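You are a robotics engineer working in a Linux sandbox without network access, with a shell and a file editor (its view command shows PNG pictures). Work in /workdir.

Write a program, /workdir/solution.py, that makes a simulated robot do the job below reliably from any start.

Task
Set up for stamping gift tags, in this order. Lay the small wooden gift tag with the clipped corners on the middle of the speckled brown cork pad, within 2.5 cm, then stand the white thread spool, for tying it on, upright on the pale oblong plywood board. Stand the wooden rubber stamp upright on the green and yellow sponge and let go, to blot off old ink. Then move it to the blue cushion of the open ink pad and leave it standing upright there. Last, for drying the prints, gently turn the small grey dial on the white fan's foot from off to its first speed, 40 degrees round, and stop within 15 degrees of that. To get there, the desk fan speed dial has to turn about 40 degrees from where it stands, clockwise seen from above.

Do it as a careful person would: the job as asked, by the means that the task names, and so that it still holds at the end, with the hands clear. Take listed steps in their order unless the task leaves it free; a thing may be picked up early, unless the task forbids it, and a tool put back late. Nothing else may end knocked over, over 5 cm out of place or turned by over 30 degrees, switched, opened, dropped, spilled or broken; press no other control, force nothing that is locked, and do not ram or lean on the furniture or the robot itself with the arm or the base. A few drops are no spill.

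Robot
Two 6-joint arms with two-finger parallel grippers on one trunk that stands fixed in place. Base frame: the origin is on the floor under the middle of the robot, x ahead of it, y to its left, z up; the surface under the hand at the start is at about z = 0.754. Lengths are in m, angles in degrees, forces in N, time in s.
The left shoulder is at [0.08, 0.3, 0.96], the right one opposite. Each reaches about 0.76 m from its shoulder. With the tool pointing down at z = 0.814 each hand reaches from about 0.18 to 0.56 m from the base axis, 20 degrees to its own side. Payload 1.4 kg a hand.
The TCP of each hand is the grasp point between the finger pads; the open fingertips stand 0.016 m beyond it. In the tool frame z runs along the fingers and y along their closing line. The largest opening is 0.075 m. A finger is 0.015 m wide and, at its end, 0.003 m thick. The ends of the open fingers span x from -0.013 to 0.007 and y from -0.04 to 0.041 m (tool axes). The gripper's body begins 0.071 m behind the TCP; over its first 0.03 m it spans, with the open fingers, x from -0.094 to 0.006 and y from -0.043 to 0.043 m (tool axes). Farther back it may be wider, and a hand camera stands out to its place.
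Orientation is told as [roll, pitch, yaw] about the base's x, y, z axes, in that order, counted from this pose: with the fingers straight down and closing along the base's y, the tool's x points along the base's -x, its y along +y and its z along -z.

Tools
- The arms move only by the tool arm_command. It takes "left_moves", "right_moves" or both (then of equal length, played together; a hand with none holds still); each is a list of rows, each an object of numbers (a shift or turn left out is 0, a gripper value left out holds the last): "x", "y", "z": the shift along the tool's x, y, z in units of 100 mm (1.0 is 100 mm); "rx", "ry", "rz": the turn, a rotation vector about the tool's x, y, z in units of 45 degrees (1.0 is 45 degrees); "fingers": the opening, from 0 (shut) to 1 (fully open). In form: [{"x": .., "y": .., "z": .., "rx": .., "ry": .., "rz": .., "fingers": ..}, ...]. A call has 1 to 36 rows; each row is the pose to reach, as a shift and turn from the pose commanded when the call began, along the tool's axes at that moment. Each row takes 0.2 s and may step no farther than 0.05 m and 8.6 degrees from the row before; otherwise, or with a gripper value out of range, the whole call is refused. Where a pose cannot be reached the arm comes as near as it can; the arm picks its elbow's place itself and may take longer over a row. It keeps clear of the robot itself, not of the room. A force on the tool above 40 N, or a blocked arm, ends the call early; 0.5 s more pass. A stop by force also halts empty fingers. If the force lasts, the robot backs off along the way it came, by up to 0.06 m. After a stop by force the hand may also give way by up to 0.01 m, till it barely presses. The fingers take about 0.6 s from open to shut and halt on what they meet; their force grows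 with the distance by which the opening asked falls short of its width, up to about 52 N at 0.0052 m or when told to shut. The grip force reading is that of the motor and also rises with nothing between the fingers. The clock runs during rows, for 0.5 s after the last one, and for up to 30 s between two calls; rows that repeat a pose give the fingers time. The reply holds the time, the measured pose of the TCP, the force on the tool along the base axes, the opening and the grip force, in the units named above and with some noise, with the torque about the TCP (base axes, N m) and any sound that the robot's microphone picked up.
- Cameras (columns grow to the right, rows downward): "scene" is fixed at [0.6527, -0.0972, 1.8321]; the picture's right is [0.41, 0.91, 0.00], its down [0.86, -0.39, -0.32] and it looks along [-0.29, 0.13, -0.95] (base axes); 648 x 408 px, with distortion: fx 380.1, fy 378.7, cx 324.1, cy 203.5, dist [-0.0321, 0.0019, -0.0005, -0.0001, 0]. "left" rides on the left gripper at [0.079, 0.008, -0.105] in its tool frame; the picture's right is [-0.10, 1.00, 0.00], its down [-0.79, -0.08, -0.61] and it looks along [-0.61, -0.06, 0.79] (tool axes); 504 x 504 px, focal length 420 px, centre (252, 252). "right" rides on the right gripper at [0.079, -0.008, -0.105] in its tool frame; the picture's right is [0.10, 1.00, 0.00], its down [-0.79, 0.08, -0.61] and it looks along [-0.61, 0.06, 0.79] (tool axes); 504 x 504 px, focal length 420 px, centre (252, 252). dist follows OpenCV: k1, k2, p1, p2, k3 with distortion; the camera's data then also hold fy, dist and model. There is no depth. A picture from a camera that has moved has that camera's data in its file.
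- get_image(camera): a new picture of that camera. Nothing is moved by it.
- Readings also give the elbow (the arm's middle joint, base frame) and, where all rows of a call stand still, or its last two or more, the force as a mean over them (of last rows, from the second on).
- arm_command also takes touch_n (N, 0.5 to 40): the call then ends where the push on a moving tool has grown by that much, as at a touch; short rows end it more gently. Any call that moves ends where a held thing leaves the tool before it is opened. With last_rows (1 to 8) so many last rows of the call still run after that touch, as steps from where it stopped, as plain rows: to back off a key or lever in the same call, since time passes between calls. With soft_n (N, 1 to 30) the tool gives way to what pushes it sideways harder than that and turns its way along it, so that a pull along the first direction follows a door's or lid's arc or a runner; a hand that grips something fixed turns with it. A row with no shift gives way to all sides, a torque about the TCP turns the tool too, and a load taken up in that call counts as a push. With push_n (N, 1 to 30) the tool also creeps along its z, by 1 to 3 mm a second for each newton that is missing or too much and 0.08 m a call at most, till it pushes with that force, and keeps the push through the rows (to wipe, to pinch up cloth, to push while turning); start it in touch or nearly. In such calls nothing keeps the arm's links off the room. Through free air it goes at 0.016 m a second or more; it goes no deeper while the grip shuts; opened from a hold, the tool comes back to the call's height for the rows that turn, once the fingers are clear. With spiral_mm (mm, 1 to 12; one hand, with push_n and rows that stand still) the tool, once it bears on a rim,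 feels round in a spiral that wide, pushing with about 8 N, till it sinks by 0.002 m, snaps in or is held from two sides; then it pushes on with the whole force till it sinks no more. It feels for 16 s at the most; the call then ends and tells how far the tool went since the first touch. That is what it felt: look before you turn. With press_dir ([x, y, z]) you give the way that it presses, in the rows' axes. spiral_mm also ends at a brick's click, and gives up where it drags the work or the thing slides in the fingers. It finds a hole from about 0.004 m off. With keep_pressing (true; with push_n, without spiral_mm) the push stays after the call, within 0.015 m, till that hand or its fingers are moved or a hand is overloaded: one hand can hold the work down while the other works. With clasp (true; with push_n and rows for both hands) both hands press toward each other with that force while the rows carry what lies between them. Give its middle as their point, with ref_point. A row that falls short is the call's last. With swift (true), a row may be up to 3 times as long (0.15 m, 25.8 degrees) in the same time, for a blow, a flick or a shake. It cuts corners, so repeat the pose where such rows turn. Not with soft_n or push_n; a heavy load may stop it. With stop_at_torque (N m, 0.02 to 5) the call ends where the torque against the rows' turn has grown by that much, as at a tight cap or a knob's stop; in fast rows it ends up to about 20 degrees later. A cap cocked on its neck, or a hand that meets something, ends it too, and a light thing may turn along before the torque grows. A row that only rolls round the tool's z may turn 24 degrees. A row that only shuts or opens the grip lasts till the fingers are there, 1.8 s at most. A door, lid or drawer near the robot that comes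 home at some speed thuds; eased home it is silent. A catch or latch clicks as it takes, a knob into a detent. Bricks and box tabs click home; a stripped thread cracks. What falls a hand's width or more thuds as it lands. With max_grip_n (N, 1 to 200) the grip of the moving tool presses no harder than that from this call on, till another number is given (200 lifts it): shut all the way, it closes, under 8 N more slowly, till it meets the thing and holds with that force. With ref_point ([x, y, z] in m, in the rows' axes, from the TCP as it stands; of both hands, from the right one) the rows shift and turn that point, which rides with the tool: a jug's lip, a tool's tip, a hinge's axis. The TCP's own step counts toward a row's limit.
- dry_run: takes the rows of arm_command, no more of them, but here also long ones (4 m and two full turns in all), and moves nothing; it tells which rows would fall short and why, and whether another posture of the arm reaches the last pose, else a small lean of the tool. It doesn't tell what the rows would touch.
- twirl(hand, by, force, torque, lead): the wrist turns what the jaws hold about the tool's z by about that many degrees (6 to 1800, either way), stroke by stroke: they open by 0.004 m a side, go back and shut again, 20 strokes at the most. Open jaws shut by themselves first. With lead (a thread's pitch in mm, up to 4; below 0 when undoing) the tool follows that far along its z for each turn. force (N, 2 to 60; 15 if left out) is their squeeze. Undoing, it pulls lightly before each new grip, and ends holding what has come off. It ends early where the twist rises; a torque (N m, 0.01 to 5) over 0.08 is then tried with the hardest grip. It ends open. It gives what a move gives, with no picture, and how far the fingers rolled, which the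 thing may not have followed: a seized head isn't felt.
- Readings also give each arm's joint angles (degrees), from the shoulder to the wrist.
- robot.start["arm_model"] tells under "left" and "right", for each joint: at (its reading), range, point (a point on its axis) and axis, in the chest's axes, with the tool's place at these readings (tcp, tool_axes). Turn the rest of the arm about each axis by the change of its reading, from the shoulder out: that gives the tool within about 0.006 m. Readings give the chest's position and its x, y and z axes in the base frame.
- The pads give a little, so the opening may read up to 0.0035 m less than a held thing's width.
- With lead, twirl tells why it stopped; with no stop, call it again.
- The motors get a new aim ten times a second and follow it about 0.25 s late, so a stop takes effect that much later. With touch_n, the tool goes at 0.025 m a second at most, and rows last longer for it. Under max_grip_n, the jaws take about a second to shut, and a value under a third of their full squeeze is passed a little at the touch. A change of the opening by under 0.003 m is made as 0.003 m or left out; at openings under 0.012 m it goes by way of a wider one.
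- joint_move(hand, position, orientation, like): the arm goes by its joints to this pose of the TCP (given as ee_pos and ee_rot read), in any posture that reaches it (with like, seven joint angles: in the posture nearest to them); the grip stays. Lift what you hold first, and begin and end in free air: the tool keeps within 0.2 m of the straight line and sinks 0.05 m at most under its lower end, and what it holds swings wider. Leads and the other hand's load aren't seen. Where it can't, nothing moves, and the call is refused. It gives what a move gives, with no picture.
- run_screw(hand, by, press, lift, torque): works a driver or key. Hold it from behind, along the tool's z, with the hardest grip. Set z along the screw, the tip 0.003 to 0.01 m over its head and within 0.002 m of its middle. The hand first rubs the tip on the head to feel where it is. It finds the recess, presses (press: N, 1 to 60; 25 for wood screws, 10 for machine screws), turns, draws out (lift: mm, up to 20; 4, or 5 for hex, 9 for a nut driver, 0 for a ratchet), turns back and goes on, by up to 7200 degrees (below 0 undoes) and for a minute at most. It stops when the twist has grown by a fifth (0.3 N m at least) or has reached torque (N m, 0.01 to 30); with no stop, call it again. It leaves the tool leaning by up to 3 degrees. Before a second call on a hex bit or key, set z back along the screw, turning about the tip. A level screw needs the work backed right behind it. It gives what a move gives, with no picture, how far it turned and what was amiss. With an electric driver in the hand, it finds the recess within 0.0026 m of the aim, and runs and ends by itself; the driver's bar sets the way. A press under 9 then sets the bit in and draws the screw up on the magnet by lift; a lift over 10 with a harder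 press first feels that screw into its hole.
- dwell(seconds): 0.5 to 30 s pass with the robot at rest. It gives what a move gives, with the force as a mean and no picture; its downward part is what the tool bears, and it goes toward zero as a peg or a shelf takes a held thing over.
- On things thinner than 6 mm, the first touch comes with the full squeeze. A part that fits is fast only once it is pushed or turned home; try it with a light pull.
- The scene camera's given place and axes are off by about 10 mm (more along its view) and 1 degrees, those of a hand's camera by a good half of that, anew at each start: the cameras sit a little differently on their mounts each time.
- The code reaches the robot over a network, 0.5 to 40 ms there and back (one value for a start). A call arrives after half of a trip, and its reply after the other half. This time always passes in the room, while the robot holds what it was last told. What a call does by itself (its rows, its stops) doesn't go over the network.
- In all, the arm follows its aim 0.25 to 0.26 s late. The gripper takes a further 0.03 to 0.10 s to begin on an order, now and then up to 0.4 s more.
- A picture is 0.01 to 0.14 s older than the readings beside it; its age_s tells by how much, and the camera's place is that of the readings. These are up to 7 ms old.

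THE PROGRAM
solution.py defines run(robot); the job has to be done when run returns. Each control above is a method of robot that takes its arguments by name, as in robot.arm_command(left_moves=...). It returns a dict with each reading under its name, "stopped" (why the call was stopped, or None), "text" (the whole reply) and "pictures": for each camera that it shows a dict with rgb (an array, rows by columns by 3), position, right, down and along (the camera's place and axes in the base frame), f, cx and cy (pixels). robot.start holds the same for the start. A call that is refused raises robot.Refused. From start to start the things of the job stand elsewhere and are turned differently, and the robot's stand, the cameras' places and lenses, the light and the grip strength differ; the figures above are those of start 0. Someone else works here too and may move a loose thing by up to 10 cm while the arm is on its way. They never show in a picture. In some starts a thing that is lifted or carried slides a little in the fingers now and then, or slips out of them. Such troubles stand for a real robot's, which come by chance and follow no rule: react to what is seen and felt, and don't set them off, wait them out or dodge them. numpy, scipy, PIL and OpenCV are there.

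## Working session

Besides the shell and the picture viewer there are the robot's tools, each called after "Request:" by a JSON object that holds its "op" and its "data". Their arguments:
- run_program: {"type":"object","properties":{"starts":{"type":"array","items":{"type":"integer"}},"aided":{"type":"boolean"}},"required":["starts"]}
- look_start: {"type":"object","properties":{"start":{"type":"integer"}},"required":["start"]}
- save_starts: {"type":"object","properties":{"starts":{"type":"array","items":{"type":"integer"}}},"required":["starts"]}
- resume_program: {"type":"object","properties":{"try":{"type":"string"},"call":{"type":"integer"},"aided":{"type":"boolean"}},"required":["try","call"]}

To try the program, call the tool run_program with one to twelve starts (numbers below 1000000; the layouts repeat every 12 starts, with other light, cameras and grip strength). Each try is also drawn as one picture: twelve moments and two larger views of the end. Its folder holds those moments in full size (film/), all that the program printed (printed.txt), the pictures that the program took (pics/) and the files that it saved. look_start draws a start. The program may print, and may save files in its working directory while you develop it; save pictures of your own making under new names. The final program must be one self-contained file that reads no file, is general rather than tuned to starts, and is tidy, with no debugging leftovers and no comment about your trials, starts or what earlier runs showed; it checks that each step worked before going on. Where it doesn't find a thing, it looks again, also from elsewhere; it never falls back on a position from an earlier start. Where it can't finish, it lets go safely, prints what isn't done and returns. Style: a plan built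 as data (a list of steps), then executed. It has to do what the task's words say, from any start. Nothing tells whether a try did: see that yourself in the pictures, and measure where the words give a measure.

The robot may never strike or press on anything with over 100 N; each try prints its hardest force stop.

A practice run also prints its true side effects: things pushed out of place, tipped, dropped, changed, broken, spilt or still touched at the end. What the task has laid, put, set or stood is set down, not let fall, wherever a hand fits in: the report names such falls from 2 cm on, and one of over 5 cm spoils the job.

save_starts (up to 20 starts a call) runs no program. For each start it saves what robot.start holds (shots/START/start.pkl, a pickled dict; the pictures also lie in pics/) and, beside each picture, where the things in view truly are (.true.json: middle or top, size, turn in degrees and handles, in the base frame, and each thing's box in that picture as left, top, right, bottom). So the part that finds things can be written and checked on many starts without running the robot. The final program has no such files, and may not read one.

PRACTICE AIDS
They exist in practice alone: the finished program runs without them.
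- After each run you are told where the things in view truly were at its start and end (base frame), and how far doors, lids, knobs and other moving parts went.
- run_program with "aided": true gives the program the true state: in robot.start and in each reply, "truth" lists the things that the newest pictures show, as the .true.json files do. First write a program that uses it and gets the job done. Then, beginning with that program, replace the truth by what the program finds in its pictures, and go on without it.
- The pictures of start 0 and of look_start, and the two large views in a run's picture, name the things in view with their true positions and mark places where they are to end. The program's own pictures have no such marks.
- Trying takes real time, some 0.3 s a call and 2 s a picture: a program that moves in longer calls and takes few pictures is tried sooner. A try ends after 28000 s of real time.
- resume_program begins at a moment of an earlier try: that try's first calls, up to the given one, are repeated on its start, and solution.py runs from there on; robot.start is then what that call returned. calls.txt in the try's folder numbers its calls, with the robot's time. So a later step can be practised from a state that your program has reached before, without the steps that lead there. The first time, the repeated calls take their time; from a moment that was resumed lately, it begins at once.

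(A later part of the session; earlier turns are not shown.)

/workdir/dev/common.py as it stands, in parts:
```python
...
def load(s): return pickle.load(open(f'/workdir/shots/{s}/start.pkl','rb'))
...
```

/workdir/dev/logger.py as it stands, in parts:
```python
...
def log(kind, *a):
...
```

```bash
cd /workdir; for s in 25 26 27 28; do echo == $s; awk '/^DROP/{f=1} f' runs/024_start$s/trace.txt | grep -v "touch\|glance" | cut -c1-170 | head -22; done; cd dev; python3 - <<'EOF'
import pickle
for s in (25,26,27,28):
    st,views=pickle.load(open(f'/workdir/runs/024_start{s}/log.pkl','rb')); last=None; out=[]
    for e in views:
        t=e['truth'].get('thread spool')
        if t and (t['centre'],t['tilt'])!=last: last=(t['centre'],t['tilt']); out.append(f"{e['n']}:{t['centre']} t{t['tilt']} y{t['yaw']}")
    print(s,*out)
EOF
```

```text
== 25
DROP thread spool [0.445 0.177 0.824]
Setback: the thread spool left the fingers.
[44 15s] scene   sponge*:-7,-2 cushion*:3,-5 board*:5,-6 pad*:2,-1 tag*:-1,-3 spool*(lying):0,-1 stamp*:-8,-7 foot
[44 15s] choose 2.37 left put (0.635,0.300,0.792 az-19 t60)
[47 16s] left (0.580,0.312,0.846 az-10 t30)  board*:7,-7
[49 16s] left (0.436,0.143,0.838 az-102 t1)  spool*(lying):1,-2
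[49 16s] holds put the thread spool on the plywood board [-0.0904  0.2219  0.0144] 0.011976182775721624 0.18995492009030113
[49 17s] choose 2.37 left put (0.637,0.299,0.793 az-20 t55)
[51 17s] left (0.437,0.138,0.812 az-102 t-33)  spool*(lying):4,-2
[54 17s] take (0.440,0.141,0.780 az-102 t-34) err [ 0.5 -0.   1.8] 0.2deg f [-1.8 -0.4  1.6] gap 0.075
[57 17s] left (0.439,0.145,0.803 az-102 t-35)  MISSED-board HELD true-pred [-3.  8.  6.] tilt 90 yaw -1
[60 18s] left (0.618,0.279,0.823 az-20 t54)  board*:10,-8 HELD true-pred [-12.  10.  -3.] tilt 2 yaw 44
[63 18s] left (0.639,0.296,0.825 az-21 t54)  board*:10,-8 HELD true-pred [-12.   9.  -3.] tilt 2 yaw 44
[70 18s] put (0.639,0.298,0.790 az-20 t54) err [3.3 0.3 6.9] 1.1deg f [-1.3 -0.3  4.8] gap 0.0269
[76 19s] left (0.616,0.302,0.848 az-10 t30)  board*:10,-9 spool*:11,-10
[76 19s] holds put the thread spool on the plywood board [ 0.0016 -0.0034  0.0087] 0.9999465248555107 -0.022453341224558693
Done: put the thread spool on the plywood board.
[78 20s] scene   sponge*:-5,-4 cushion*:6,-9 board*:10,-9 pad*:6,-4 tag*:1,-6 spool*:10,-10 stamp*:-7,-9 foot
[78 20s] holds put the thread spool on the plywood board [ 0.0018 -0.0032  0.009 ] 0.9999760543870476 -0.022678845296527615
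== 26
DROP thread spool [0.314 0.188 0.826]
Setback: the thread spool left the fingers.
[40 15s] scene   sponge*:-5,-0 cushion*:-2,-3 board*:-2,0 pad*:-3,1 tag*:-4,-1 spool*(lying):-4,2 stamp*:-3,-4 foot
[40 15s] choose 3.35 left put (0.574,0.312,0.794 az4 t60)
[45 15s] left (0.517,0.298,0.844 az11 t30)  board*:-1,1
[48 16s] left (0.313,0.194,0.839 az-90 t-10)  spool*(lying):-4,2
[48 16s] holds put the thread spool on the plywood board [0.2355 0.1535 0.0137] -0.0002649097536635004 0.18420776746766868
[48 16s] choose inf
[48 21s] halted 0.86 left put (0.320,0.268,0.779 az-110 t0)
[52 21s] left (0.309,0.201,0.816 az86 t-1)  spool*(lying):-5,3
[53 21s] take (0.310,0.203,0.779 az85 t-2) err [-1.4 -0.7 -1. ] 0.4deg f [-0.9 -0.5  2.3] gap 0.0749
Setback: the fingers didn't close on the thread spool.
[56 21s] choose 2.14 left put (0.574,0.312,0.793 az14 t60)
[60 22s] left (0.521,0.291,0.844 az22 t30)  board*:-2,2
[62 22s] left (0.313,0.197,0.841 az-89 t-10)  spool*(lying):-3,2
[62 22s] holds put the thread spool on the plywood board [0.2364 0.1555 0.0134] 0.030975805715049674 0.18519156188706337
[62 22s] choose 2.16 left put (0.574,0.313,0.793 az14 t60)
[65 23s] left (0.309,0.207,0.816 az-95 t-29)  spool*(lying):-4,3
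[67 23s] take (0.309,0.206,0.780 az-94 t-29) err [-0.2  0.8  0.7] 0.5deg f [-0.2  0.5  3.7] gap 0.0749
[70 23s] left (0.307,0.210,0.807 az-95 t-29)  MISSED-board HELD true-pred [ 5. -3.  2.] tilt 90 yaw -6
[71] STOPPED stopped in row 13 (left hand): the held thing left the tool; the commanded pose is now the measured one
Setback: the thread spool left the fingers.
== 27
DROP thread spool [0.386 0.303 0.82 ]
Setback: the thread spool left the fingers.
[44 14s] scene   sponge*:4,0 cushion*:5,-1 board*:10,1 pad*:8,-0 tag*:6,-0 spool*(lying):8,1 stamp*:4,-0
[44 15s] choose 2.46 left put (0.640,0.352,0.792 az36 t60)
[47 15s] left (0.595,0.318,0.838 az36 t30)  board*:11,1
[50 16s] left (0.375,0.310,0.834 az-27 t-10)  spool*(lying):8,0
[50 16s] holds put the thread spool on the plywood board [-0.0517  0.2998  0.0138] -0.05077078498591283 0.2615935645491217
[50 16s] choose 2.14 left put (0.641,0.352,0.791 az36 t60)
[53 16s] left (0.368,0.314,0.810 az-30 t-33)  spool*(lying):8,0
[56 16s] take (0.367,0.314,0.777 az-30 t-32) err [1.  0.6 3.1] 0.2deg f [4.8 1.1 6. ] gap 0.0745
[59 16s] left (0.364,0.312,0.797 az-31 t-32)  MISSED-board HELD true-pred [-9.  1.  4.] tilt 90 yaw -2
[62 17s] left (0.639,0.350,0.828 az35 t60)  MISSED-board HELD true-pred [-13.  -3.   1.] tilt 177 yaw -64
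[63 17s] left (0.639,0.350,0.828 az35 t60)  MISSED-board HELD true-pred [-13.  -3.   1.] tilt 177 yaw -64
[70 18s] put (0.640,0.351,0.791 az35 t60) err [3.  0.9 2.7] 1.6deg f [-1.9 -0.6  4. ] gap 0.0262
[75 18s] left (0.615,0.342,0.849 az25 t29)  board*:9,1 spool*:11,1
[75 18s] holds put the thread spool on the plywood board [-0.0005 -0.0015  0.0082] 0.9999274108195879 -0.023772698333449506
Done: put the thread spool on the plywood board.
[77 19s] scene   sponge*:5,-1 cushion*:6,-1 board*:11,1 pad*:9,1 tag*:7,-1 spool*:12,0 stamp*:5,-1
[77 19s] holds put the thread spool on the plywood board [-0.0009 -0.0012  0.008 ] 0.9998920006326454 -0.02405287471721263
== 28
DROP thread spool [0.406 0.325 0.831]
Setback: the thread spool left the fingers.
[40 24s] scene   sponge*:-3,3 cushion*:-4,4 board*:-4,5 pad*:-3,7 tag*:-3,4 spool*(lying):-4,5 stamp*:-1,1 foot
[40 25s] choose inf
[40 29s] halted 1.13 left put (0.310,0.258,0.779 az-90 t0)
[43 30s] left (0.386,0.338,0.885 az-25 t-1)  pad*:-4,6 spool*(lying):-4,5
[43 30s] holds put the thread spool on the plywood board [0.0599 0.1925 0.0317] -0.05185300618457379 0.1545440179275921
[43 30s] choose inf
[43 34s] halted 1.03 left put (0.310,0.258,0.779 az-90 t0)
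[45 34s] left (0.392,0.331,0.831 az-28 t-3)  spool*(lying):-4,5
[46 34s] take (0.394,0.330,0.795 az-28 t-2) err [0.  1.5 0.7] 0.4deg f [ 0.4 -0.1  2.6] gap 0.075
[57 34s] put (0.310,0.259,0.779 az-90 t-0) err [ 2.3 -1.  -2.7] 0.5deg f [-1.8 -1.   9.4] gap 0.0266
[61 35s] left (0.310,0.255,0.840 az-90 t0)  spool*(lying):-6,2
[61 35s] holds put the thread spool on the plywood board [-0.0034  0.2496  0.0138] -0.010378953669455316 0.21861909734837592
[61 35s] choose 0.7 left put (0.558,0.274,0.794 az29 t55)
[64 36s] left (0.509,0.244,0.846 az27 t29)  board*:-3,4
[67 36s] left (0.311,0.240,0.838 az-100 t-10)  spool*(lying):-8,-1
[67 36s] holds put the thread spool on the plywood board [-0.0053  0.2522  0.0131] -0.008231145197190669 0.2211517433982903
[67 37s] choose 0.71 left put (0.559,0.275,0.793 az19 t55)
[70 37s] left (0.312,0.248,0.815 az-96 t-36)  spool*(lying):-7,0
[73 37s] take (0.313,0.251,0.780 az-95 t-35) err [-1.3  2.2 -1.7] 0.4deg f [ 1.4 -2.4 -0.4] gap 0.075
[76 37s] left (0.309,0.255,0.809 az-96 t-35)  MISSED-board HELD true-pred [ 8. -0.  2.] tilt 90 yaw -8
25 3:[0.216, 0.165, 0.781] t0 y107.0 34:[0.214, 0.165, 0.814] t1 y107.0 44:[0.437, 0.148, 0.778] t90 y169.0 57:[0.436, 0.155, 0.799] t90 y167.0 60:[0.614, 0.286, 0.817] t2 y-65.0 63:[0.635, 0.302, 0.819] t2 y-66.0 76:[0.64, 0.306, 0.79] t0 y-65.0
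26 3:[0.264, 0.178, 0.781] t0 y34.0 31:[0.258, 0.182, 0.813] t2 y34.0 40:[0.316, 0.208, 0.774] t90 y-4.0 60:[0.313, 0.208, 0.774] t90 y-4.0 70:[0.312, 0.209, 0.801] t90 y-10.0 75:[0.42, 0.261, 0.782] t62 y-60.0
27 3:[0.355, 0.298, 0.781] t0 y-55.0 35:[0.35, 0.297, 0.812] t1 y-55.0 44:[0.355, 0.316, 0.774] t90 y-120.0 59:[0.351, 0.315, 0.791] t90 y-122.0 62:[0.634, 0.353, 0.824] t177 y-118.0 75:[0.639, 0.355, 0.79] t180 y-119.0
28 3:[0.288, 0.291, 0.781] t0 y-99.0 31:[0.285, 0.291, 0.812] t1 y-99.0 40:[0.397, 0.326, 0.792] t90 y-118.0 61:[0.32, 0.256, 0.774] t90 y-5.0 76:[0.317, 0.257, 0.805] t90 y-13.0 78:[0.564, 0.272, 0.822] t173 y42.0 81:[0.565, 0.274, 0.816] t173 y42.0 92:[0.569, 0.277, 0.79] t180 y42.0
```

```bash
cd /workdir; ls; wc -l src/*.py; cat mk.sh mkx.sh; ls runs | tail -20
```

```text
dev
mk.sh
mkx.sh
pics
runs
shots
solution.py
src
start0
v
  133 src/a_geometry.py
   56 src/b_kinematics.py
  148 src/c_colours.py
  321 src/d_world.py
  101 src/e_space.py
  185 src/f_arm.py
  131 src/g_eyes.py
  350 src/h_job.py
 1425 total
#!/bin/sh
cd /workdir; cat src/[a-h]_*.py dev/logger.py > solution.py; python3 -c "import solution"
#!/bin/sh
# mkx.sh KEEP SKIP TILT SHARE SEED
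cd /workdir; (cat src/[a-h]_*.py; echo "KEEP, SKIP, TILT, SHARE, SEED = $1, $2, $3, $4, $5"; cat dev/exp4.py dev/logger.py) > solution.py; python3 -c "import solution"
020_start9
021_start14
022_start14
022_start15
022_start16
022_start17
022_start18
022_start19
023_start16
023_start17
023_start18
023_start20
023_start21
023_start22
023_start23
023_start24
024_start25
024_start26
024_start27
024_start28
```

```bash
cd /workdir; cat src/a_geometry.py src/b_kinematics.py src/c_colours.py
```

```text
from dataclasses import dataclass, field

import cv2
import numpy as np
from scipy import ndimage
from scipy.spatial.transform import Rotation

DEG = np.pi / 180
UP = np.array([0.0, 0.0, 1.0])


# ---------------------------------------------------------------- geometry

def frame(position=(0, 0, 0), rotation=np.eye(3)):
    pose = np.eye(4)
    pose[:3, :3], pose[:3, 3] = rotation, position
    return pose


def turn(axes, *degrees):
    """Pose that turns about the named fixed axes, in that order."""
    return frame(rotation=Rotation.from_euler(axes, degrees, degrees=True).as_matrix().reshape(3, 3))


def twist(six):
    """Pose from a shift and a rotation vector."""
    return frame(six[:3], Rotation.from_rotvec(six[3:]).as_matrix())


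def untwist(pose):
    return np.r_[pose[:3, 3], Rotation.from_matrix(pose[:3, :3]).as_rotvec()]


def apply(pose, points):
    """A point or points carried by one pose, or by each of a stack of poses."""
    shift = pose[..., :3, 3] if np.ndim(points) == 1 else pose[..., None, :3, 3]
    return points @ np.swapaxes(pose[..., :3, :3], -1, -2) + shift


def raised(pose, height):
    return frame(height * UP) @ pose


def heading(vector):
    return np.arctan2(vector[1], vector[0]) / DEG


def angle_between(poses, pose):
    """Degrees by which each of the poses is turned from another."""
    return np.arccos(np.clip(((poses[..., :3, :3] * pose[:3, :3]).sum(axis=(-1, -2)) - 1) / 2, -1, 1)) / DEG


def wrapped(angle, period=360):
    return (angle + period / 2) % period - period / 2


def aim(position, azimuth, tilt=0.0, roll=0.0):
    """Tool pose: fingers down, then leant by `tilt` so that they point toward `azimuth`."""
    return frame(position) @ turn("zyz", roll, -tilt, azimuth) @ turn("y", 180)


inv = np.linalg.inv
norm = np.linalg.norm


# ---------------------------------------------------------------- shapes

def prism(outline, *heights):
    return np.array([[x, y, z] for x, y in outline for z in heights])


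def slab(length, width, *heights, corner=0.0):
    arc = np.linspace(0, np.pi / 2, 5 if corner else 1)
    return prism([(i * (length / 2 - corner + corner * np.cos(a)), j * (width / 2 - corner + corner * np.sin(a)))
                  for i in (-1, 1) for j in (-1, 1) for a in arc], *heights)


def lathe(*profile):
    """Round body from (radius, height) pairs."""
    around = np.linspace(0, 2 * np.pi, 32, endpoint=False)
    return np.array([[r * np.cos(a), r * np.sin(a), z] for r, z in profile for a in around])


@dataclass(frozen=True)
class Stance:
    """A way in which a thing can rest."""
    period: int             # turn after which it looks the same; 0 if round
    height: float = 0.0     # of the middle of its foot over what it rests on
    lean: float = 0.0
    spin: float = 0.0


@dataclass(eq=False)
class Thing:
    """What a thing looks like. Its frame stands in the middle of its foot, x along its length."""
    name: str
    size: tuple             # length, width, height
    colour: str
    parts: list             # convex parts that show this colour
    stances: tuple          # upright comes first
    backdrops: tuple = ()   # colours, besides the table's, that it may be seen against
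    give: float = 0.0003    # how unsure its height and level are
    hold: tuple = None      # height at which the fingers take it, its width there, and their force

    def __post_init__(self):
        self.points = np.vstack(self.parts)
        self.middle = (self.points.min(axis=0) + self.points.max(axis=0)) / 2


TAG = Thing("gift tag", (.1, .06, .004), "pale",
            [prism([(.05, -.03), (.05, .03), (-.034, .03), (-.05, .014), (-.05, -.014), (-.034, -.03)], .004)],
            (Stance(360),), ("tan",), hold=(0.0, .06, 25))
CORK = Thing("cork pad", (.09, .07, .018), "tan", [slab(.09, .07, 0, .018)], (Stance(180),))
BOARD = Thing("plywood board", (.13, .09, .009), "wood", [slab(.13, .09, 0, .009)], (Stance(180),))
SPOOL = Thing("thread spool", (.028, .028, .043), "white",
              [lathe((.0142, .001), (.0142, .004)), lathe((.0126, .004), (.0126, .04)),
               lathe((.0142, .04), (.0142, .043))],
              (Stance(0), Stance(180, .014, 90)), ("wood", "green", "blue"), hold=(.026, .028, 20))
SPONGE = Thing("sponge", (.096, .066, .035), "green", [slab(.095, .065, .027, .034, corner=.009)],
               (Stance(180),), ("wood",), 0.001)
INK = Thing("ink cushion", (.096, .058, .014), "blue", [slab(.101, .061, .014)], (Stance(180),), ("dark",), 0.002)
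STAMP = Thing("rubber stamp", (.062, .032, .078), "wood",
              [slab(.061, .031, .003, .016), lathe((.008, .016), (.008, .038)),
               lathe((.008, .037), (.0135, .052), (.0155, .0575), (.016, .062), (.0147, .068), (.0125, .0715),
                     (.008, .075), (.003, .0772))],
              (Stance(180), Stance(360, .016, 90), Stance(360, .035, 110, 90)), ("green", "blue", "dark"),
              hold=(.061, .032, 30))
FOOT = Thing("fan's foot", (.22, .22, .036), "white", [lathe((.11, 0), (.1075, .01))], (Stance(0),))
DIAL = Thing("speed dial", (.031, .031, .024), "grey",
             [lathe((.0162, 0), (.0149, .014)), slab(.029, .0085, .014, .0252)], (Stance(180, .035),), ("light",),
             hold=(.0125, .031, 30))
LOOSE = (SPONGE, INK, BOARD, CORK, TAG, SPOOL, STAMP)      # what others can rest on comes first
THINGS = (*LOOSE, FOOT, DIAL)


# ---------------------------------------------------------------- kinematics

class Chain:
    """One arm's kinematics; every method takes a stack of postures (radians) or poses."""

    def __init__(self, start, hand):
        model = start["arm_model"][hand]
        chest = frame(start["chest position"], np.array(start["chest axes"]).T)
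        self.joints = [k for k, (low, high) in enumerate(model["range"]) if high > low]
        self.zero = np.array(model["at"])[self.joints] * DEG
        self.low, self.high = np.array(model["range"])[self.joints].T * DEG
        axes = np.array(model["axis"])[self.joints] @ chest[:3, :3].T
        self.axes = axes / norm(axes, axis=1, keepdims=True)
        self.points = apply(chest, np.array(model["point"])[self.joints])
        self.tool = chest @ frame(model["tcp"], Rotation.from_matrix(np.array(model["tool_axes"]).T).as_matrix())
        self.base = self.points[0]

    def links(self, q):
        """How each link is displaced from the model's posture."""
        q = np.atleast_2d(q)
        turns = Rotation.from_rotvec(((q - self.zero)[..., None] * self.axes).reshape(-1, 3)).as_matrix()
        links = np.zeros((len(q), 6, 4, 4))
        links[..., :3, :3], links[..., 3, 3] = turns.reshape(-1, 6, 3, 3), 1
        links[..., :3, 3] = self.points - np.einsum("nkij,kj->nki", links[..., :3, :3], self.points)
        for k in range(1, 6):
            links[:, k] = links[:, k - 1] @ links[:, k]
        return links

    def forward(self, q):
        poses = self.links(q)[:, 5] @ self.tool
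        return poses if np.ndim(q) == 2 else poses[0]

    def inverse(self, poses):
        """Elbow-up postures for the poses, and how far each stays from the joints' ends (below 0: not reached)."""
        poses = np.reshape(poses, (-1, 4, 4))
        wrist = apply(poses, apply(inv(self.tool), self.points[5:]))[:, 0] - self.base
        azimuth = np.arctan2(wrist[:, 1], wrist[:, 0])
        spin = np.arctan2(poses[:, 1, 1], poses[:, 0, 1]) - np.pi / 2 - azimuth
        q = np.tile(np.radians([0.0, 30, 90, 40, 90, 0]), (len(poses), 1))
        q[:, 0] = azimuth * np.sign(self.axes[0, 2])
        q[:, 5] = wrapped(spin, 2 * np.pi) * np.sign(self.axes[5, 2])
        for _ in range(25):
            links = self.links(q)
            tool = links[:, 5] @ self.tool
            axes = np.einsum("nkij,kj->nki", links[..., :3, :3], self.axes)
            points = np.einsum("nkij,kj->nki", links[..., :3, :3], self.points) + links[..., :3, 3]
            miss = np.c_[poses[:, :3, 3] - tool[:, :3, 3],
                         0.2 * Rotation.from_matrix(poses[:, :3, :3] @ np.swapaxes(tool[:, :3, :3], 1, 2)).as_rotvec()]
            jacobian = np.concatenate([np.cross(axes, tool[:, None, :3, 3] - points), 0.2 * axes], axis=2)
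            step = np.linalg.solve(jacobian @ np.swapaxes(jacobian, 1, 2) + 1e-5 * np.eye(6),
                                   jacobian @ miss[..., None])[..., 0]
            q = np.clip(q + step / np.maximum(1, np.abs(step).max(axis=1, keepdims=True) / 0.4), self.low, self.high)
        room = np.minimum(q - self.low, self.high - q).min(axis=1) / DEG
        return q, np.where(norm(miss, axis=1) < 3e-4, room, -1.0)


# ---------------------------------------------------------------- pictures

def colour_masks(rgb):
    """The picture, balanced on the table's orange, and a mask for each material."""
    image = cv2.GaussianBlur(rgb.astype(np.float32), (0, 0), 0.8)
    glare = image[..., 0] > 245
    orange = (image[..., 1] < 0.5 * image[..., 0]) & (image[..., 0] > 110)
    if orange.mean() > 0.02:
        gain = np.array([220, 86, 58]) / np.median(image[orange], axis=0)
        image *= np.sqrt(gain * gain[0]).astype(np.float32)
    r, g, b = np.moveaxis(image + 1, 2, 0)
    green = (g > 1.15 * r) & (g > 1.1 * b)
    blue = (b > 1.25 * r) & (b > 1.12 * g) & (b > 80)
    dark = (np.maximum(r, np.maximum(g, b)) < 85) & ~green & ~blue
    table = ((g - 0.5 * b < 0.34 * r) | glare) & (g < 0.62 * r) & ~dark
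    warm = ~table & ~dark & (g < 1.08 * r)
    wood = warm & (b < 0.86 * g)
    pale = wood & (g + b > 1.41 * r) & (r > 125)
    cream = np.median(b[pale] / g[pale]) if pale.mean() > 0.02 else 0.79
    neutral = warm & (b > min(cream + 0.07, 0.86) * g) & (b < 1.2 * r)
    surround = cv2.morphologyEx(g, cv2.MORPH_CLOSE, np.ones((1, 121), np.uint8))
    grey = (dark | (r < 1.6 * g) & ~green & ~blue) & (g < 0.76 * surround)
    return image, {"table": table, "dark": dark, "wood": wood, "pale": pale, "tan": wood & ~pale, "green": green,
                   "blue": blue, "white": neutral & (r > 100), "grey": grey, "light": ~grey & ~dark}


@dataclass(eq=False)
class View:
    """One picture, with the readings that it was taken at."""
    camera: str
    lens: dict
    posture: np.ndarray = None
    reading: np.ndarray = None
    gap: float = 0.0
    seen: set = field(default_factory=set)

    def __post_init__(self):
        self.image, self.masks = colour_masks(self.lens["rgb"])
        self.hidden = np.zeros(self.image.shape[:2], np.uint8)
        self.focal = np.array([self.lens["f"], self.lens.get("fy", self.lens["f"])])
        self.middle = np.array([self.lens["cx"], self.lens["cy"]]) - 0.5
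        self.radial = np.asarray(self.lens.get("dist", (0, 0)))[:2]

    def stretch(self, flat):
        r2 = np.minimum((flat ** 2).sum(axis=-1, keepdims=True), 2.0)
        return 1 + self.radial[0] * r2 + self.radial[1] * r2 ** 2

    def project(self, points):
        """Pixels of points that are given in the camera's frame."""
        flat = points[..., :2] / np.maximum(points[..., 2:], 0.01)
        return flat * self.stretch(flat) * self.focal + self.middle

    def on_level(self, eye, pixels, height):
        """Where the pixels' rays from the camera pose `eye` come down to a height."""
        seen = flat = (np.asarray(pixels) - self.middle) / self.focal
        for _ in range(3):
            flat = seen / self.stretch(flat)
        rays = np.concatenate([flat, np.ones_like(flat[..., :1])], axis=-1) @ eye[:3, :3].T
        return eye[:3, 3] + rays * (height - eye[2, 3]) / np.minimum(rays[..., 2:], -1e-3)

    def paint(self, canvas, parts, scale=1.0, corner=(0, 0)):
        """Fills the outlines of convex parts that are given in the camera's frame."""
        for part in parts:
            pixels = (self.project(part) - corner + 0.5) * scale - 0.5
            cv2.fillConvexPoly(canvas, cv2.convexHull(np.int32(np.round(16 * pixels))), 1, shift=4)
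        return canvas

    def shown(self, points):
        """Share of the points, given in the camera's frame, that lie in the picture and aren't masked."""
        columns, rows = np.int32(np.clip(self.project(points), -1, np.array(self.hidden.shape[::-1]))).T + 1
        clear = np.pad(self.hidden, 1, constant_values=1)[rows, columns].T == 0
        return np.mean(clear & (points[..., 2] > 0.04), axis=-1)

    def evidence(self, thing):
        """+1 where a pixel has the thing's colour, -1 where it shows a backdrop, 0 where it tells nothing."""
        backdrop = np.any([self.masks[colour] for colour in ("table", *thing.backdrops)], axis=0)
        return np.where(self.hidden, 0, np.where(self.masks[thing.colour], 1, -1 * backdrop)).astype(np.float32)


def sample(image, pixels):
    return cv2.remap(image, pixels.astype(np.float32), None, cv2.INTER_LINEAR)


def match(view, evidence, thing, placed, reach):
    """Slides the thing's outline (`placed`: its pose in the camera's frame) up to `reach` pixels each way.

    Gives the best score (1 at most) and the pixel that the thing's middle then lies on."""
    parts = [apply(placed, part) for part in thing.parts]
    pixels = view.project(np.vstack(parts))
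    extent = np.ptp(pixels, axis=0) + 1
    scale = min(1.0, 40 / np.sqrt(extent.prod()))
    corner, span = pixels.min(axis=0) - 5 / scale, np.int32(extent * scale) + 11
    inside = view.paint(np.zeros(span[::-1], np.uint8), parts, scale, corner)
    ring = cv2.dilate(inside, np.ones((9, 9), np.uint8)) - cv2.dilate(inside, np.ones((3, 3), np.uint8))
    weights = np.float32(inside / inside.sum() - ring / ring.sum()) / 2
    steps = int(reach * scale) + 1
    patch = cv2.warpAffine(evidence, np.c_[np.eye(2) * scale, (0.5 - corner) * scale - 0.5 + steps],
                           tuple(span + 2 * steps))
    told = cv2.matchTemplate(np.abs(patch), np.abs(weights), cv2.TM_CCORR)
    scores = cv2.matchTemplate(patch, weights, cv2.TM_CCORR) / np.maximum(told, 0.3 + 0.6 * told)
    _, score, _, where = cv2.minMaxLoc(scores)
    return score, view.project(apply(placed, thing.middle)) + (np.array(where) - steps) / scale


def outline(view, thing, placed):
    """Points along the thing's outline: where they lie on the thing, their pixels and outward normals."""
    hulls = [(part, view.project(apply(placed, part))) for part in thing.parts]
    orders = [cv2.convexHull(np.float32(pixels), returnPoints=False)[:, 0] for _, pixels in hulls]
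    found = []
    for (part, pixels), order in zip(hulls, orders):
        loop = np.r_[order, order[0]]
        sides = np.diff(pixels[loop], axis=0)
        run = np.r_[0, np.cumsum(norm(sides, axis=1))]
        stops = np.arange(1, run[-1], max(2.5, run[-1] / 110))
        side = np.searchsorted(run, stops) - 1
        points = np.column_stack([np.interp(stops, run, part[loop, k]) for k in range(3)])
        at = view.project(apply(placed, points))
        normals = sides[side][:, ::-1] * [1, -1] / norm(sides[side], axis=1, keepdims=True)
        others = [np.float32(p[o]) for (_, p), o in zip(hulls, orders) if p is not pixels]
        free = [all(cv2.pointPolygonTest(other, tuple(spot), False) < 0 for other in others)
                for spot in at + 2.5 * normals]
        found.append(np.c_[points, at, normals][np.array(free, bool)])
    found = np.vstack(found)
    return found[:, :3], found[:, 3:5], found[:, 5:]


def edges(view, evidence, thing, placed, reach):
    """Seeks the thing's real edge within `reach` pixels of its expected outline.

    Gives points on the thing, the edge's pixels, its normals, and how many points could have been told."""
    points, pixels, normals = outline(view, thing, placed)
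    steps = np.arange(-reach - 4, reach + 4.1, 0.5)
    lines = pixels[:, None] + steps[:, None] * normals[:, None]
    strips = np.lib.stride_tricks.sliding_window_view(sample(evidence, lines), 17, axis=1)
    inner, outer = strips[..., :7].mean(axis=2), strips[..., 10:].mean(axis=2)
    jump = inner - outer + 0.3 * (strips[..., 6] - strips[..., 10])
    best = np.argmax(jump - 0.4 * np.abs(steps[8:-8]) / reach, axis=1)
    rows = np.arange(len(best))
    colours = np.lib.stride_tricks.sliding_window_view(sample(view.image, lines), 17, axis=1)[rows, best, :, 3:-3]
    contrast = colours[..., 0] - colours[..., -1]
    share = np.einsum("ncs,nc->ns", colours - colours[..., -1:], contrast) / (1 + (contrast ** 2).sum(axis=1))[:, None]
    shift = steps[best + 3] + 0.5 * (np.clip(share, 0, 1).sum(axis=1) - 0.5)
    good = (inner[rows, best] > 0.45) & (outer[rows, best] < -0.3)
    here = strips[:, strips.shape[1] // 2]
    telling = good | ((np.abs(here[:, :4]).mean(axis=1) > 0.7) & (np.abs(here[:, -4:]).mean(axis=1) > 0.7))
    return points[good], (pixels + shift[:, None] * normals)[good], normals[good], telling.sum(), len(points)
```

```bash
cd /workdir; cat src/h_job.py
```

```text
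# ---------------------------------------------------------------- the job

@dataclass(frozen=True)
class Carry:
    """Set a thing down, upright, on the middle of another."""
    thing: Thing
    onto: Thing
    within: float           # how far off the middle it may end
    overhang: float         # how far its foot may stick out over the edge

    def __str__(self):
        return f"put the {self.thing.name} on the {self.onto.name}"


@dataclass(frozen=True)
class Turn:
    """Turn the dial clockwise."""
    degrees: float
    beyond: float           # how far past that mark to aim, so that the speed surely engages
    within: float           # how far from that aim it may be seen to stand

    def __str__(self):
        return f"turn the {DIAL.name} by {self.degrees} degrees"


PLAN = [Carry(TAG, CORK, within=0.019, overhang=0.04),
        Carry(SPOOL, BOARD, within=0.035, overhang=-0.005),
        Carry(STAMP, SPONGE, within=0.022, overhang=0.012),
        Carry(STAMP, INK, within=0.02, overhang=0.0),
        Turn(degrees=40, beyond=4, within=7)]
DIAL_TILT, DIAL_SWING, DIAL_OPENING = 68, 15, 0.045


def grips(thing, lying):
    """Tool poses, in a thing's frame, at which the fingers can take it."""
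    if thing is TAG:
        poses = np.array([aim([0, 0, 0], azimuth, tilt) for azimuth in (0, 180) for tilt in range(-20, 31, 10)])
        tips = apply(poses, np.array([[-.008, 0, .016], [.004, 0, .016]]))
        poses[:, :3, 3] = -np.c_[tips[..., :2].mean(axis=1), tips[..., 2].min(axis=1)]
        return poses
    return np.array([aim(thing.hold[0] * UP, azimuth, tilt) for azimuth in range(0, 360, 10)
                     for tilt in range(-90, 91, 5)]) @ frame([0.004, 0, -0.007 * lying])


def overhang(thing, onto, poses):
    """How far the thing's foot sticks out over a support's edge, at poses in the support's frame."""
    corners = apply(poses, slab(*thing.size[:2], 0))
    return (np.abs(corners[..., :2]) - np.array(onto.size[:2]) / 2).max(axis=(-1, -2))


class Job:
    def __init__(self, robot):
        self.troubles = Setback, robot.Refused
        self.world = World(robot.start)
        self.space = Space(self.world)
        self.arms = {hand: Arm(robot, self.world, self.space, hand) for hand in HANDS}
        self.eyes = Eyes(robot, self.world, self.space, self.arms)
        self.dial_off = None

    # ---- carrying

    def holds(self, step):
        """Whether, by what was last seen, the thing stands where the step wants it."""
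        if not {step.thing, step.onto} <= self.world.known:
            return False
        pose = inv(self.world.pose(step.onto)) @ self.world.pose(step.thing)
        log("holds", str(step), pose[:3, 3], pose[2, 2], overhang(step.thing, step.onto, pose))
        return (norm(pose[:2, 3]) < step.within and overhang(step.thing, step.onto, pose) < step.overhang
                and abs(pose[2, 3] - step.onto.size[2]) < 0.006 and pose[2, 2] > np.cos(10 * DEG))

    def goals(self, step):
        """Poses in which the step may leave its thing, and a cost for those that sit askew."""
        support = self.world.pose(step.onto)
        turns = np.array([turn("z", yaw) for yaw in range(0, 360, 10)])
        out = overhang(step.thing, step.onto, turns)
        top = frame(support[:3, 3] + step.onto.size[2] * UP) @ turn("z", heading(support[:, 0]))
        fit = out < step.overhang - 0.007
        return top @ turns[fit], 20 * (out[fit] - out.min()) * bool(step.thing.stances[0].period)

    def rests(self, thing, near):
        """Poses on clear spots of the table at which a thing can be put by, and their costs."""
        spots = np.array([[x, y, self.world.table] for x in np.arange(0.25, 0.56, 0.02) for y in np.arange(-0.3, 0.41, 0.02)])
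        probes = spots[:, None] + lathe((0, 0.012), (0.03, 0.012), (thing.size[0] / 2 + 0.02, 0.012))[::4]
        room = np.minimum(self.space.from_solids(probes, [thing]), self.space.from_clutter(probes) / 2).min(axis=1)
        costs, poses = norm(spots - near, axis=1) + 200 * np.maximum(0, 0.01 - room), []
        for _ in range(5):
            spot, cost = spots[costs.argmin()], costs.min()
            poses += [(frame(spot) @ turn("z", yaw) @ frame(stance.height * UP) @ turn("x", stance.lean), cost)
                      for stance in thing.stances[:2] for yaw in range(0, 360, 20)]
            costs[norm(spots - spot, axis=1) < 0.09] = np.inf
        return np.array([pose for pose, _ in poses]), np.array([cost for _, cost in poses])

    def ways(self, thing, starts, goals, costs):
        """For each pose in `starts`, the best way to take the thing to one of the goals: (cost, arm, grip, goal)."""
        best = [(np.inf, None, None, None)] * len(starts)
        holds = grips(thing, lying=np.any(starts[:, 2, 2] < 0.8))
        for arm in self.arms.values():
            here = arm.effort(starts[:, None] @ holds, [thing])
            usable = np.isfinite(here).any(axis=0)
            if usable.any():
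                there = arm.effort(goals[:, None] @ holds[usable], [thing]) + costs[:, None]
                totals = here[:, usable] + there.min(axis=0)
                for index, choice in enumerate(totals.argmin(axis=1)):
                    if totals[index, choice] < best[index][0]:
                        best[index] = totals[index, choice], arm, holds[usable][choice], goals[there[:, choice].argmin()]
        return best

    def choose(self, step):
        """The arm, grip and goal for a step, and whether that goal is just a halt to take the thing anew."""
        thing, start = step.thing, self.world.pose(step.thing)[None]
        goals, costs = self.goals(step)
        for later in PLAN[PLAN.index(step) + 1:]:
            if isinstance(later, Carry) and later.thing is thing and later.onto in self.world.known:
                costs = costs + np.minimum([way[0] for way in self.ways(thing, goals, *self.goals(later))], 10)
        direct = self.ways(thing, start, goals, costs)[0]
        log("choose", direct)
        if np.isfinite(direct[0]):
            return *direct[1:], False
        rests, rest_costs = self.rests(thing, start[0, :3, 3])
        halted = self.ways(thing, start, rests, rest_costs + [way[0] for way in self.ways(thing, rests, goals, costs)])[0]
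        log("halted", halted)
        if not np.isfinite(halted[0]):
            raise Setback(f"no hand can take the {thing.name} to the {step.onto.name}")
        return *halted[1:], True

    def close_in(self, arm, thing, work):
        """Hovers over the pose `work()` till a last look leaves it where it is, and gives that pose."""
        for _ in range(4):
            pose = work()
            arm.travel(raised(pose, HOVER), 0.003)
            self.eyes.snap(arm.hand, [thing])
            if thing not in self.world.known and arm.held:
                self.eyes.snap("scene", [thing])
            if thing not in self.world.known:
                break
            if norm((work() - pose)[:3, 3]) < 0.012 and angle_between(work(), pose) < 12:
                return work()
        raise Setback(f"the {thing.name} has been moved")

    def take(self, arm, thing, grip):
        first = self.world.pose(thing) @ grip

        def work():
            spins = np.array([turn("z", spin) for spin in range(0, 360, 180 if thing is TAG else 2)])
            poses = self.world.pose(thing) @ spins @ grip
            pose = poses[angle_between(poses, first).argmin()]
            if not np.isfinite(arm.effort(pose, [thing], spare=0)):
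                raise Setback(f"the {thing.name} now calls for another grip")
            return pose

        pose = self.close_in(arm, thing, work)
        if thing is TAG:
            if self.world.support(TAG, pose[:3, 3]):
                arm.fingers(TAG.hold[1] + 0.008)
            arm.touch_down(pose)
        else:
            arm.settle(pose, 0.002)
        log("take", arm, pose)
        if arm.miss(pose) < 0.008:
            arm.fingers(0, thing.hold[2])
        if not -0.007 < arm.gap - thing.hold[1] < 0.003:
            arm.shunned.append(pose)
            raise Setback(f"the fingers didn't close on the {thing.name}")
        grip = inv(self.world.pose(thing)) @ arm.pose
        arm.held, arm.grip = thing, grip @ frame([0, apply(inv(grip), thing.hold[0] * UP)[1], 0])
        self.world.known.remove(thing)
        arm.line(raised(arm.pose, HOVER), 0.012)

    def put(self, arm, goal):
        """Sets the held thing down at a pose, lets go and rises."""
        thing = arm.held
        arm.touch_down(goal @ arm.grip)
        log("put", arm, goal @ arm.grip)
        self.world.expect(thing, goal)
        arm.held = None
        arm.fingers(OPENING)
        arm.line(raised(arm.pose, HOVER + 0.01), 0.012)

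    def best_goal(self, arm, goals, costs):
        costs = costs + arm.effort(goals @ arm.grip, spare=0)
        if not np.isfinite(costs.min()):
            raise Setback(f"the {arm.held.name} can't be set down as it is held")
        return goals[costs.argmin()]

    def carry(self, step):
        thing, onto, world = step.thing, step.onto, self.world
        self.eyes.find(onto)
        self.eyes.find(thing)
        arm, grip, goal, halt = self.choose(step)
        if not halt and world.support(thing, world.place(thing)) is not onto:
            self.eyes.inspect(arm, onto, goal @ grip)
        self.eyes.inspect(arm, thing, world.pose(thing) @ grip)
        if self.holds(step):
            return True
        self.eyes.find(onto)
        arm, grip, goal, halt = self.choose(step)
        self.eyes.use(arm)
        self.take(arm, thing, grip)
        if halt:
            arm.travel(raised(goal @ arm.grip, HOVER), 0.003)
        else:
            def work():
                goals, costs = self.goals(step)
                return self.best_goal(arm, goals, costs + 0.01 * angle_between(goals, goal)) @ arm.grip

            self.eyes.glance(arm, onto, raised(work(), HOVER))
            if onto not in world.known:
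                self.eyes.snap("scene", [onto])
            if onto not in world.known:
                raise Setback(f"the {onto.name} has been moved")
            goal = self.close_in(arm, onto, work) @ inv(arm.grip)
        self.put(arm, goal)
        self.eyes.inspect(arm, thing, arm.pose)
        return self.holds(step)

    # ---- turning the dial

    def dial_grip(self, swing, back=0.0):
        """Tool pose that takes the dial from the front: flat enough to pass under the cage, yet clear of the table."""
        dial = self.world.pose(DIAL)[:3, 3]
        azimuth = heading(self.world.place(FOOT) - dial) + swing
        return aim(dial + DIAL.hold[0] * UP, azimuth, DIAL_TILT) @ frame([0.001, 0, -0.013 - back])

    def dial_setting(self):
        """The dial's angle on the fan, clockwise."""
        return heading(self.world.place(FOOT) - self.world.place(DIAL)) - heading(self.world.pose(DIAL)[:, 0])

    def dial_lack(self, step):
        """Degrees that the dial has yet to turn."""
        return wrapped(step.degrees + step.beyond - (self.dial_setting() - self.dial_off), 180)

    def stroke(self, arm, degrees):
        """Takes the dial, swings the hand clockwise round it, lets go and backs off. Gives how far it swung."""
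        world, (_, width, force) = self.world, DIAL.hold
        for back, rise in ((0.045, 0.012), (0.06, 0.02)):
            arm.glide(raised(self.dial_grip(degrees / 2, back), rise), 0.002)
            if DIAL in self.eyes.snap(arm.hand, [DIAL]).seen:
                break
        else:
            raise Setback(f"the {DIAL.name} doesn't show between the fingers")
        pose = self.dial_grip(degrees / 2)
        arm.glide(self.dial_grip(degrees / 2, 0.012), 0.002)
        arm.glide(pose, 0.0015)
        log("at dial", arm, pose)
        if arm.miss(pose) > 0.005:
            raise Setback(f"the hand was held up short of the {DIAL.name}")
        arm.fingers(width - 0.006, force)
        log("shut", arm, pose)
        if abs(arm.gap - width) > 0.004:
            raise Setback(f"the fingers didn't close on the {DIAL.name}")
        centre, start = frame(world.pose(DIAL)[:3, 3]), arm.pose
        arm.glide(centre @ turn("z", -degrees) @ inv(centre) @ start, 0.003)
        log("swing", arm, centre @ turn("z", -degrees) @ inv(centre) @ start)
        swung = wrapped(heading(start[:, 2]) - heading(arm.pose[:, 2]))
        world.belief.mean[world.belief.slots[DIAL][3]] -= swung * DEG
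        world.belief.loosen(DIAL, [0.003, 0.003, 0, 2.5 * DEG, 0, 0, 0])
        world.belief.loosen(FOOT, [0.003, 0.003, 0, 0, 0, 0, 0])
        arm.fingers(DIAL_OPENING)
        arm.line(arm.pose @ frame([0, 0, -0.03]), 0.01)
        return swung

    def turn_dial(self, step):
        """Reads the dial from above and turns it by what is missing; says whether it already stood right."""
        world = self.world
        self.eyes.find(FOOT)
        arm = min(self.arms.values(), key=lambda arm: norm(world.place(FOOT) - arm.chain.base))
        if DIAL not in world.known:
            self.eyes.inspect(arm, FOOT)
        if DIAL not in world.known:
            arm.shunned.append(arm.pose)
            raise Setback(f"the {DIAL.name} doesn't show")
        along_bar = self.dial_grip(-wrapped(self.dial_setting(), 180))
        if self.dial_off is None:
            self.eyes.inspect(arm, DIAL, along_bar, looks=2)
            self.dial_off = self.dial_setting()
        else:
            self.eyes.inspect(arm, DIAL, along_bar, looks=3, enough=lambda: abs(self.dial_lack(step)) < step.within)
        missing = self.dial_lack(step)
        log("dial", missing, self.dial_setting())
        if abs(missing) < step.within:
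            return True
        arm.fingers(DIAL_OPENING)
        front = self.dial_grip(DIAL_SWING / 2, 0.1)
        arm.travel(front, 0.003)
        try:
            for left in range(int(np.ceil(abs(missing) / DIAL_SWING)), 0, -1):
                missing -= self.stroke(arm, np.clip(missing / left, -DIAL_SWING - 2, DIAL_SWING + 2))
        finally:
            arm.fingers(DIAL_OPENING)
            arm.line(arm.pose @ frame([0, 0, -0.03]), 0.01)
            arm.line(front)
            arm.fingers(OPENING)
        return False

    # ---- running the plan

    def let_go(self):
        """Leaves both hands empty and open, clear of what they were at."""
        for arm in self.arms.values():
            if arm.held:
                goal = self.best_goal(arm, *self.rests(arm.held, arm.pose[:3, 3]))
                arm.travel(raised(goal @ arm.grip, HOVER), 0.003)
                self.put(arm, goal)
            elif arm.gap < OPENING - 0.003:
                arm.fingers(OPENING)
                arm.line(raised(arm.pose, HOVER))

    def attempt(self, action, tries=3):
        """Runs an action till it gets through without a setback and doesn't answer False; says whether it did."""
        for _ in range(tries):
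            try:
                if action() is not False:
                    return True
            except self.troubles as trouble:
                print(f"Setback: {trouble}.")
        return False

    def work_at(self, step):
        """One go at a step; says whether it is then seen to be done."""
        self.let_go()
        return bool(self.carry(step) if isinstance(step, Carry) else self.turn_dial(step))

    def execute(self, plan):
        """Takes the steps in their order; gives those that aren't done."""
        for index, step in enumerate(plan):
            if not self.attempt(lambda: self.work_at(step), tries=10):
                return plan[index:]
            print(f"Done: {step}.")
        return []

    def lapsed(self, plan):
        """The steps whose result is to last, but doesn't show from above with the hands clear."""
        seen = self.eyes.overview().seen
        lasting = {step.thing: step for step in plan if isinstance(step, Carry)}
        return [step for step in lasting.values() if step.thing not in seen or not self.holds(step)]


def run(robot):
    job = Job(robot)
    log("job", job)
    job.attempt(job.eyes.survey)
    undone = job.execute(PLAN)
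    if not undone:
        job.attempt(lambda: undone.extend(job.execute(job.lapsed(PLAN))))
    job.attempt(job.let_go)
    job.attempt(lambda: job.eyes.use(None))
    for step in undone:
        print(f"Not done: {step}.")
```

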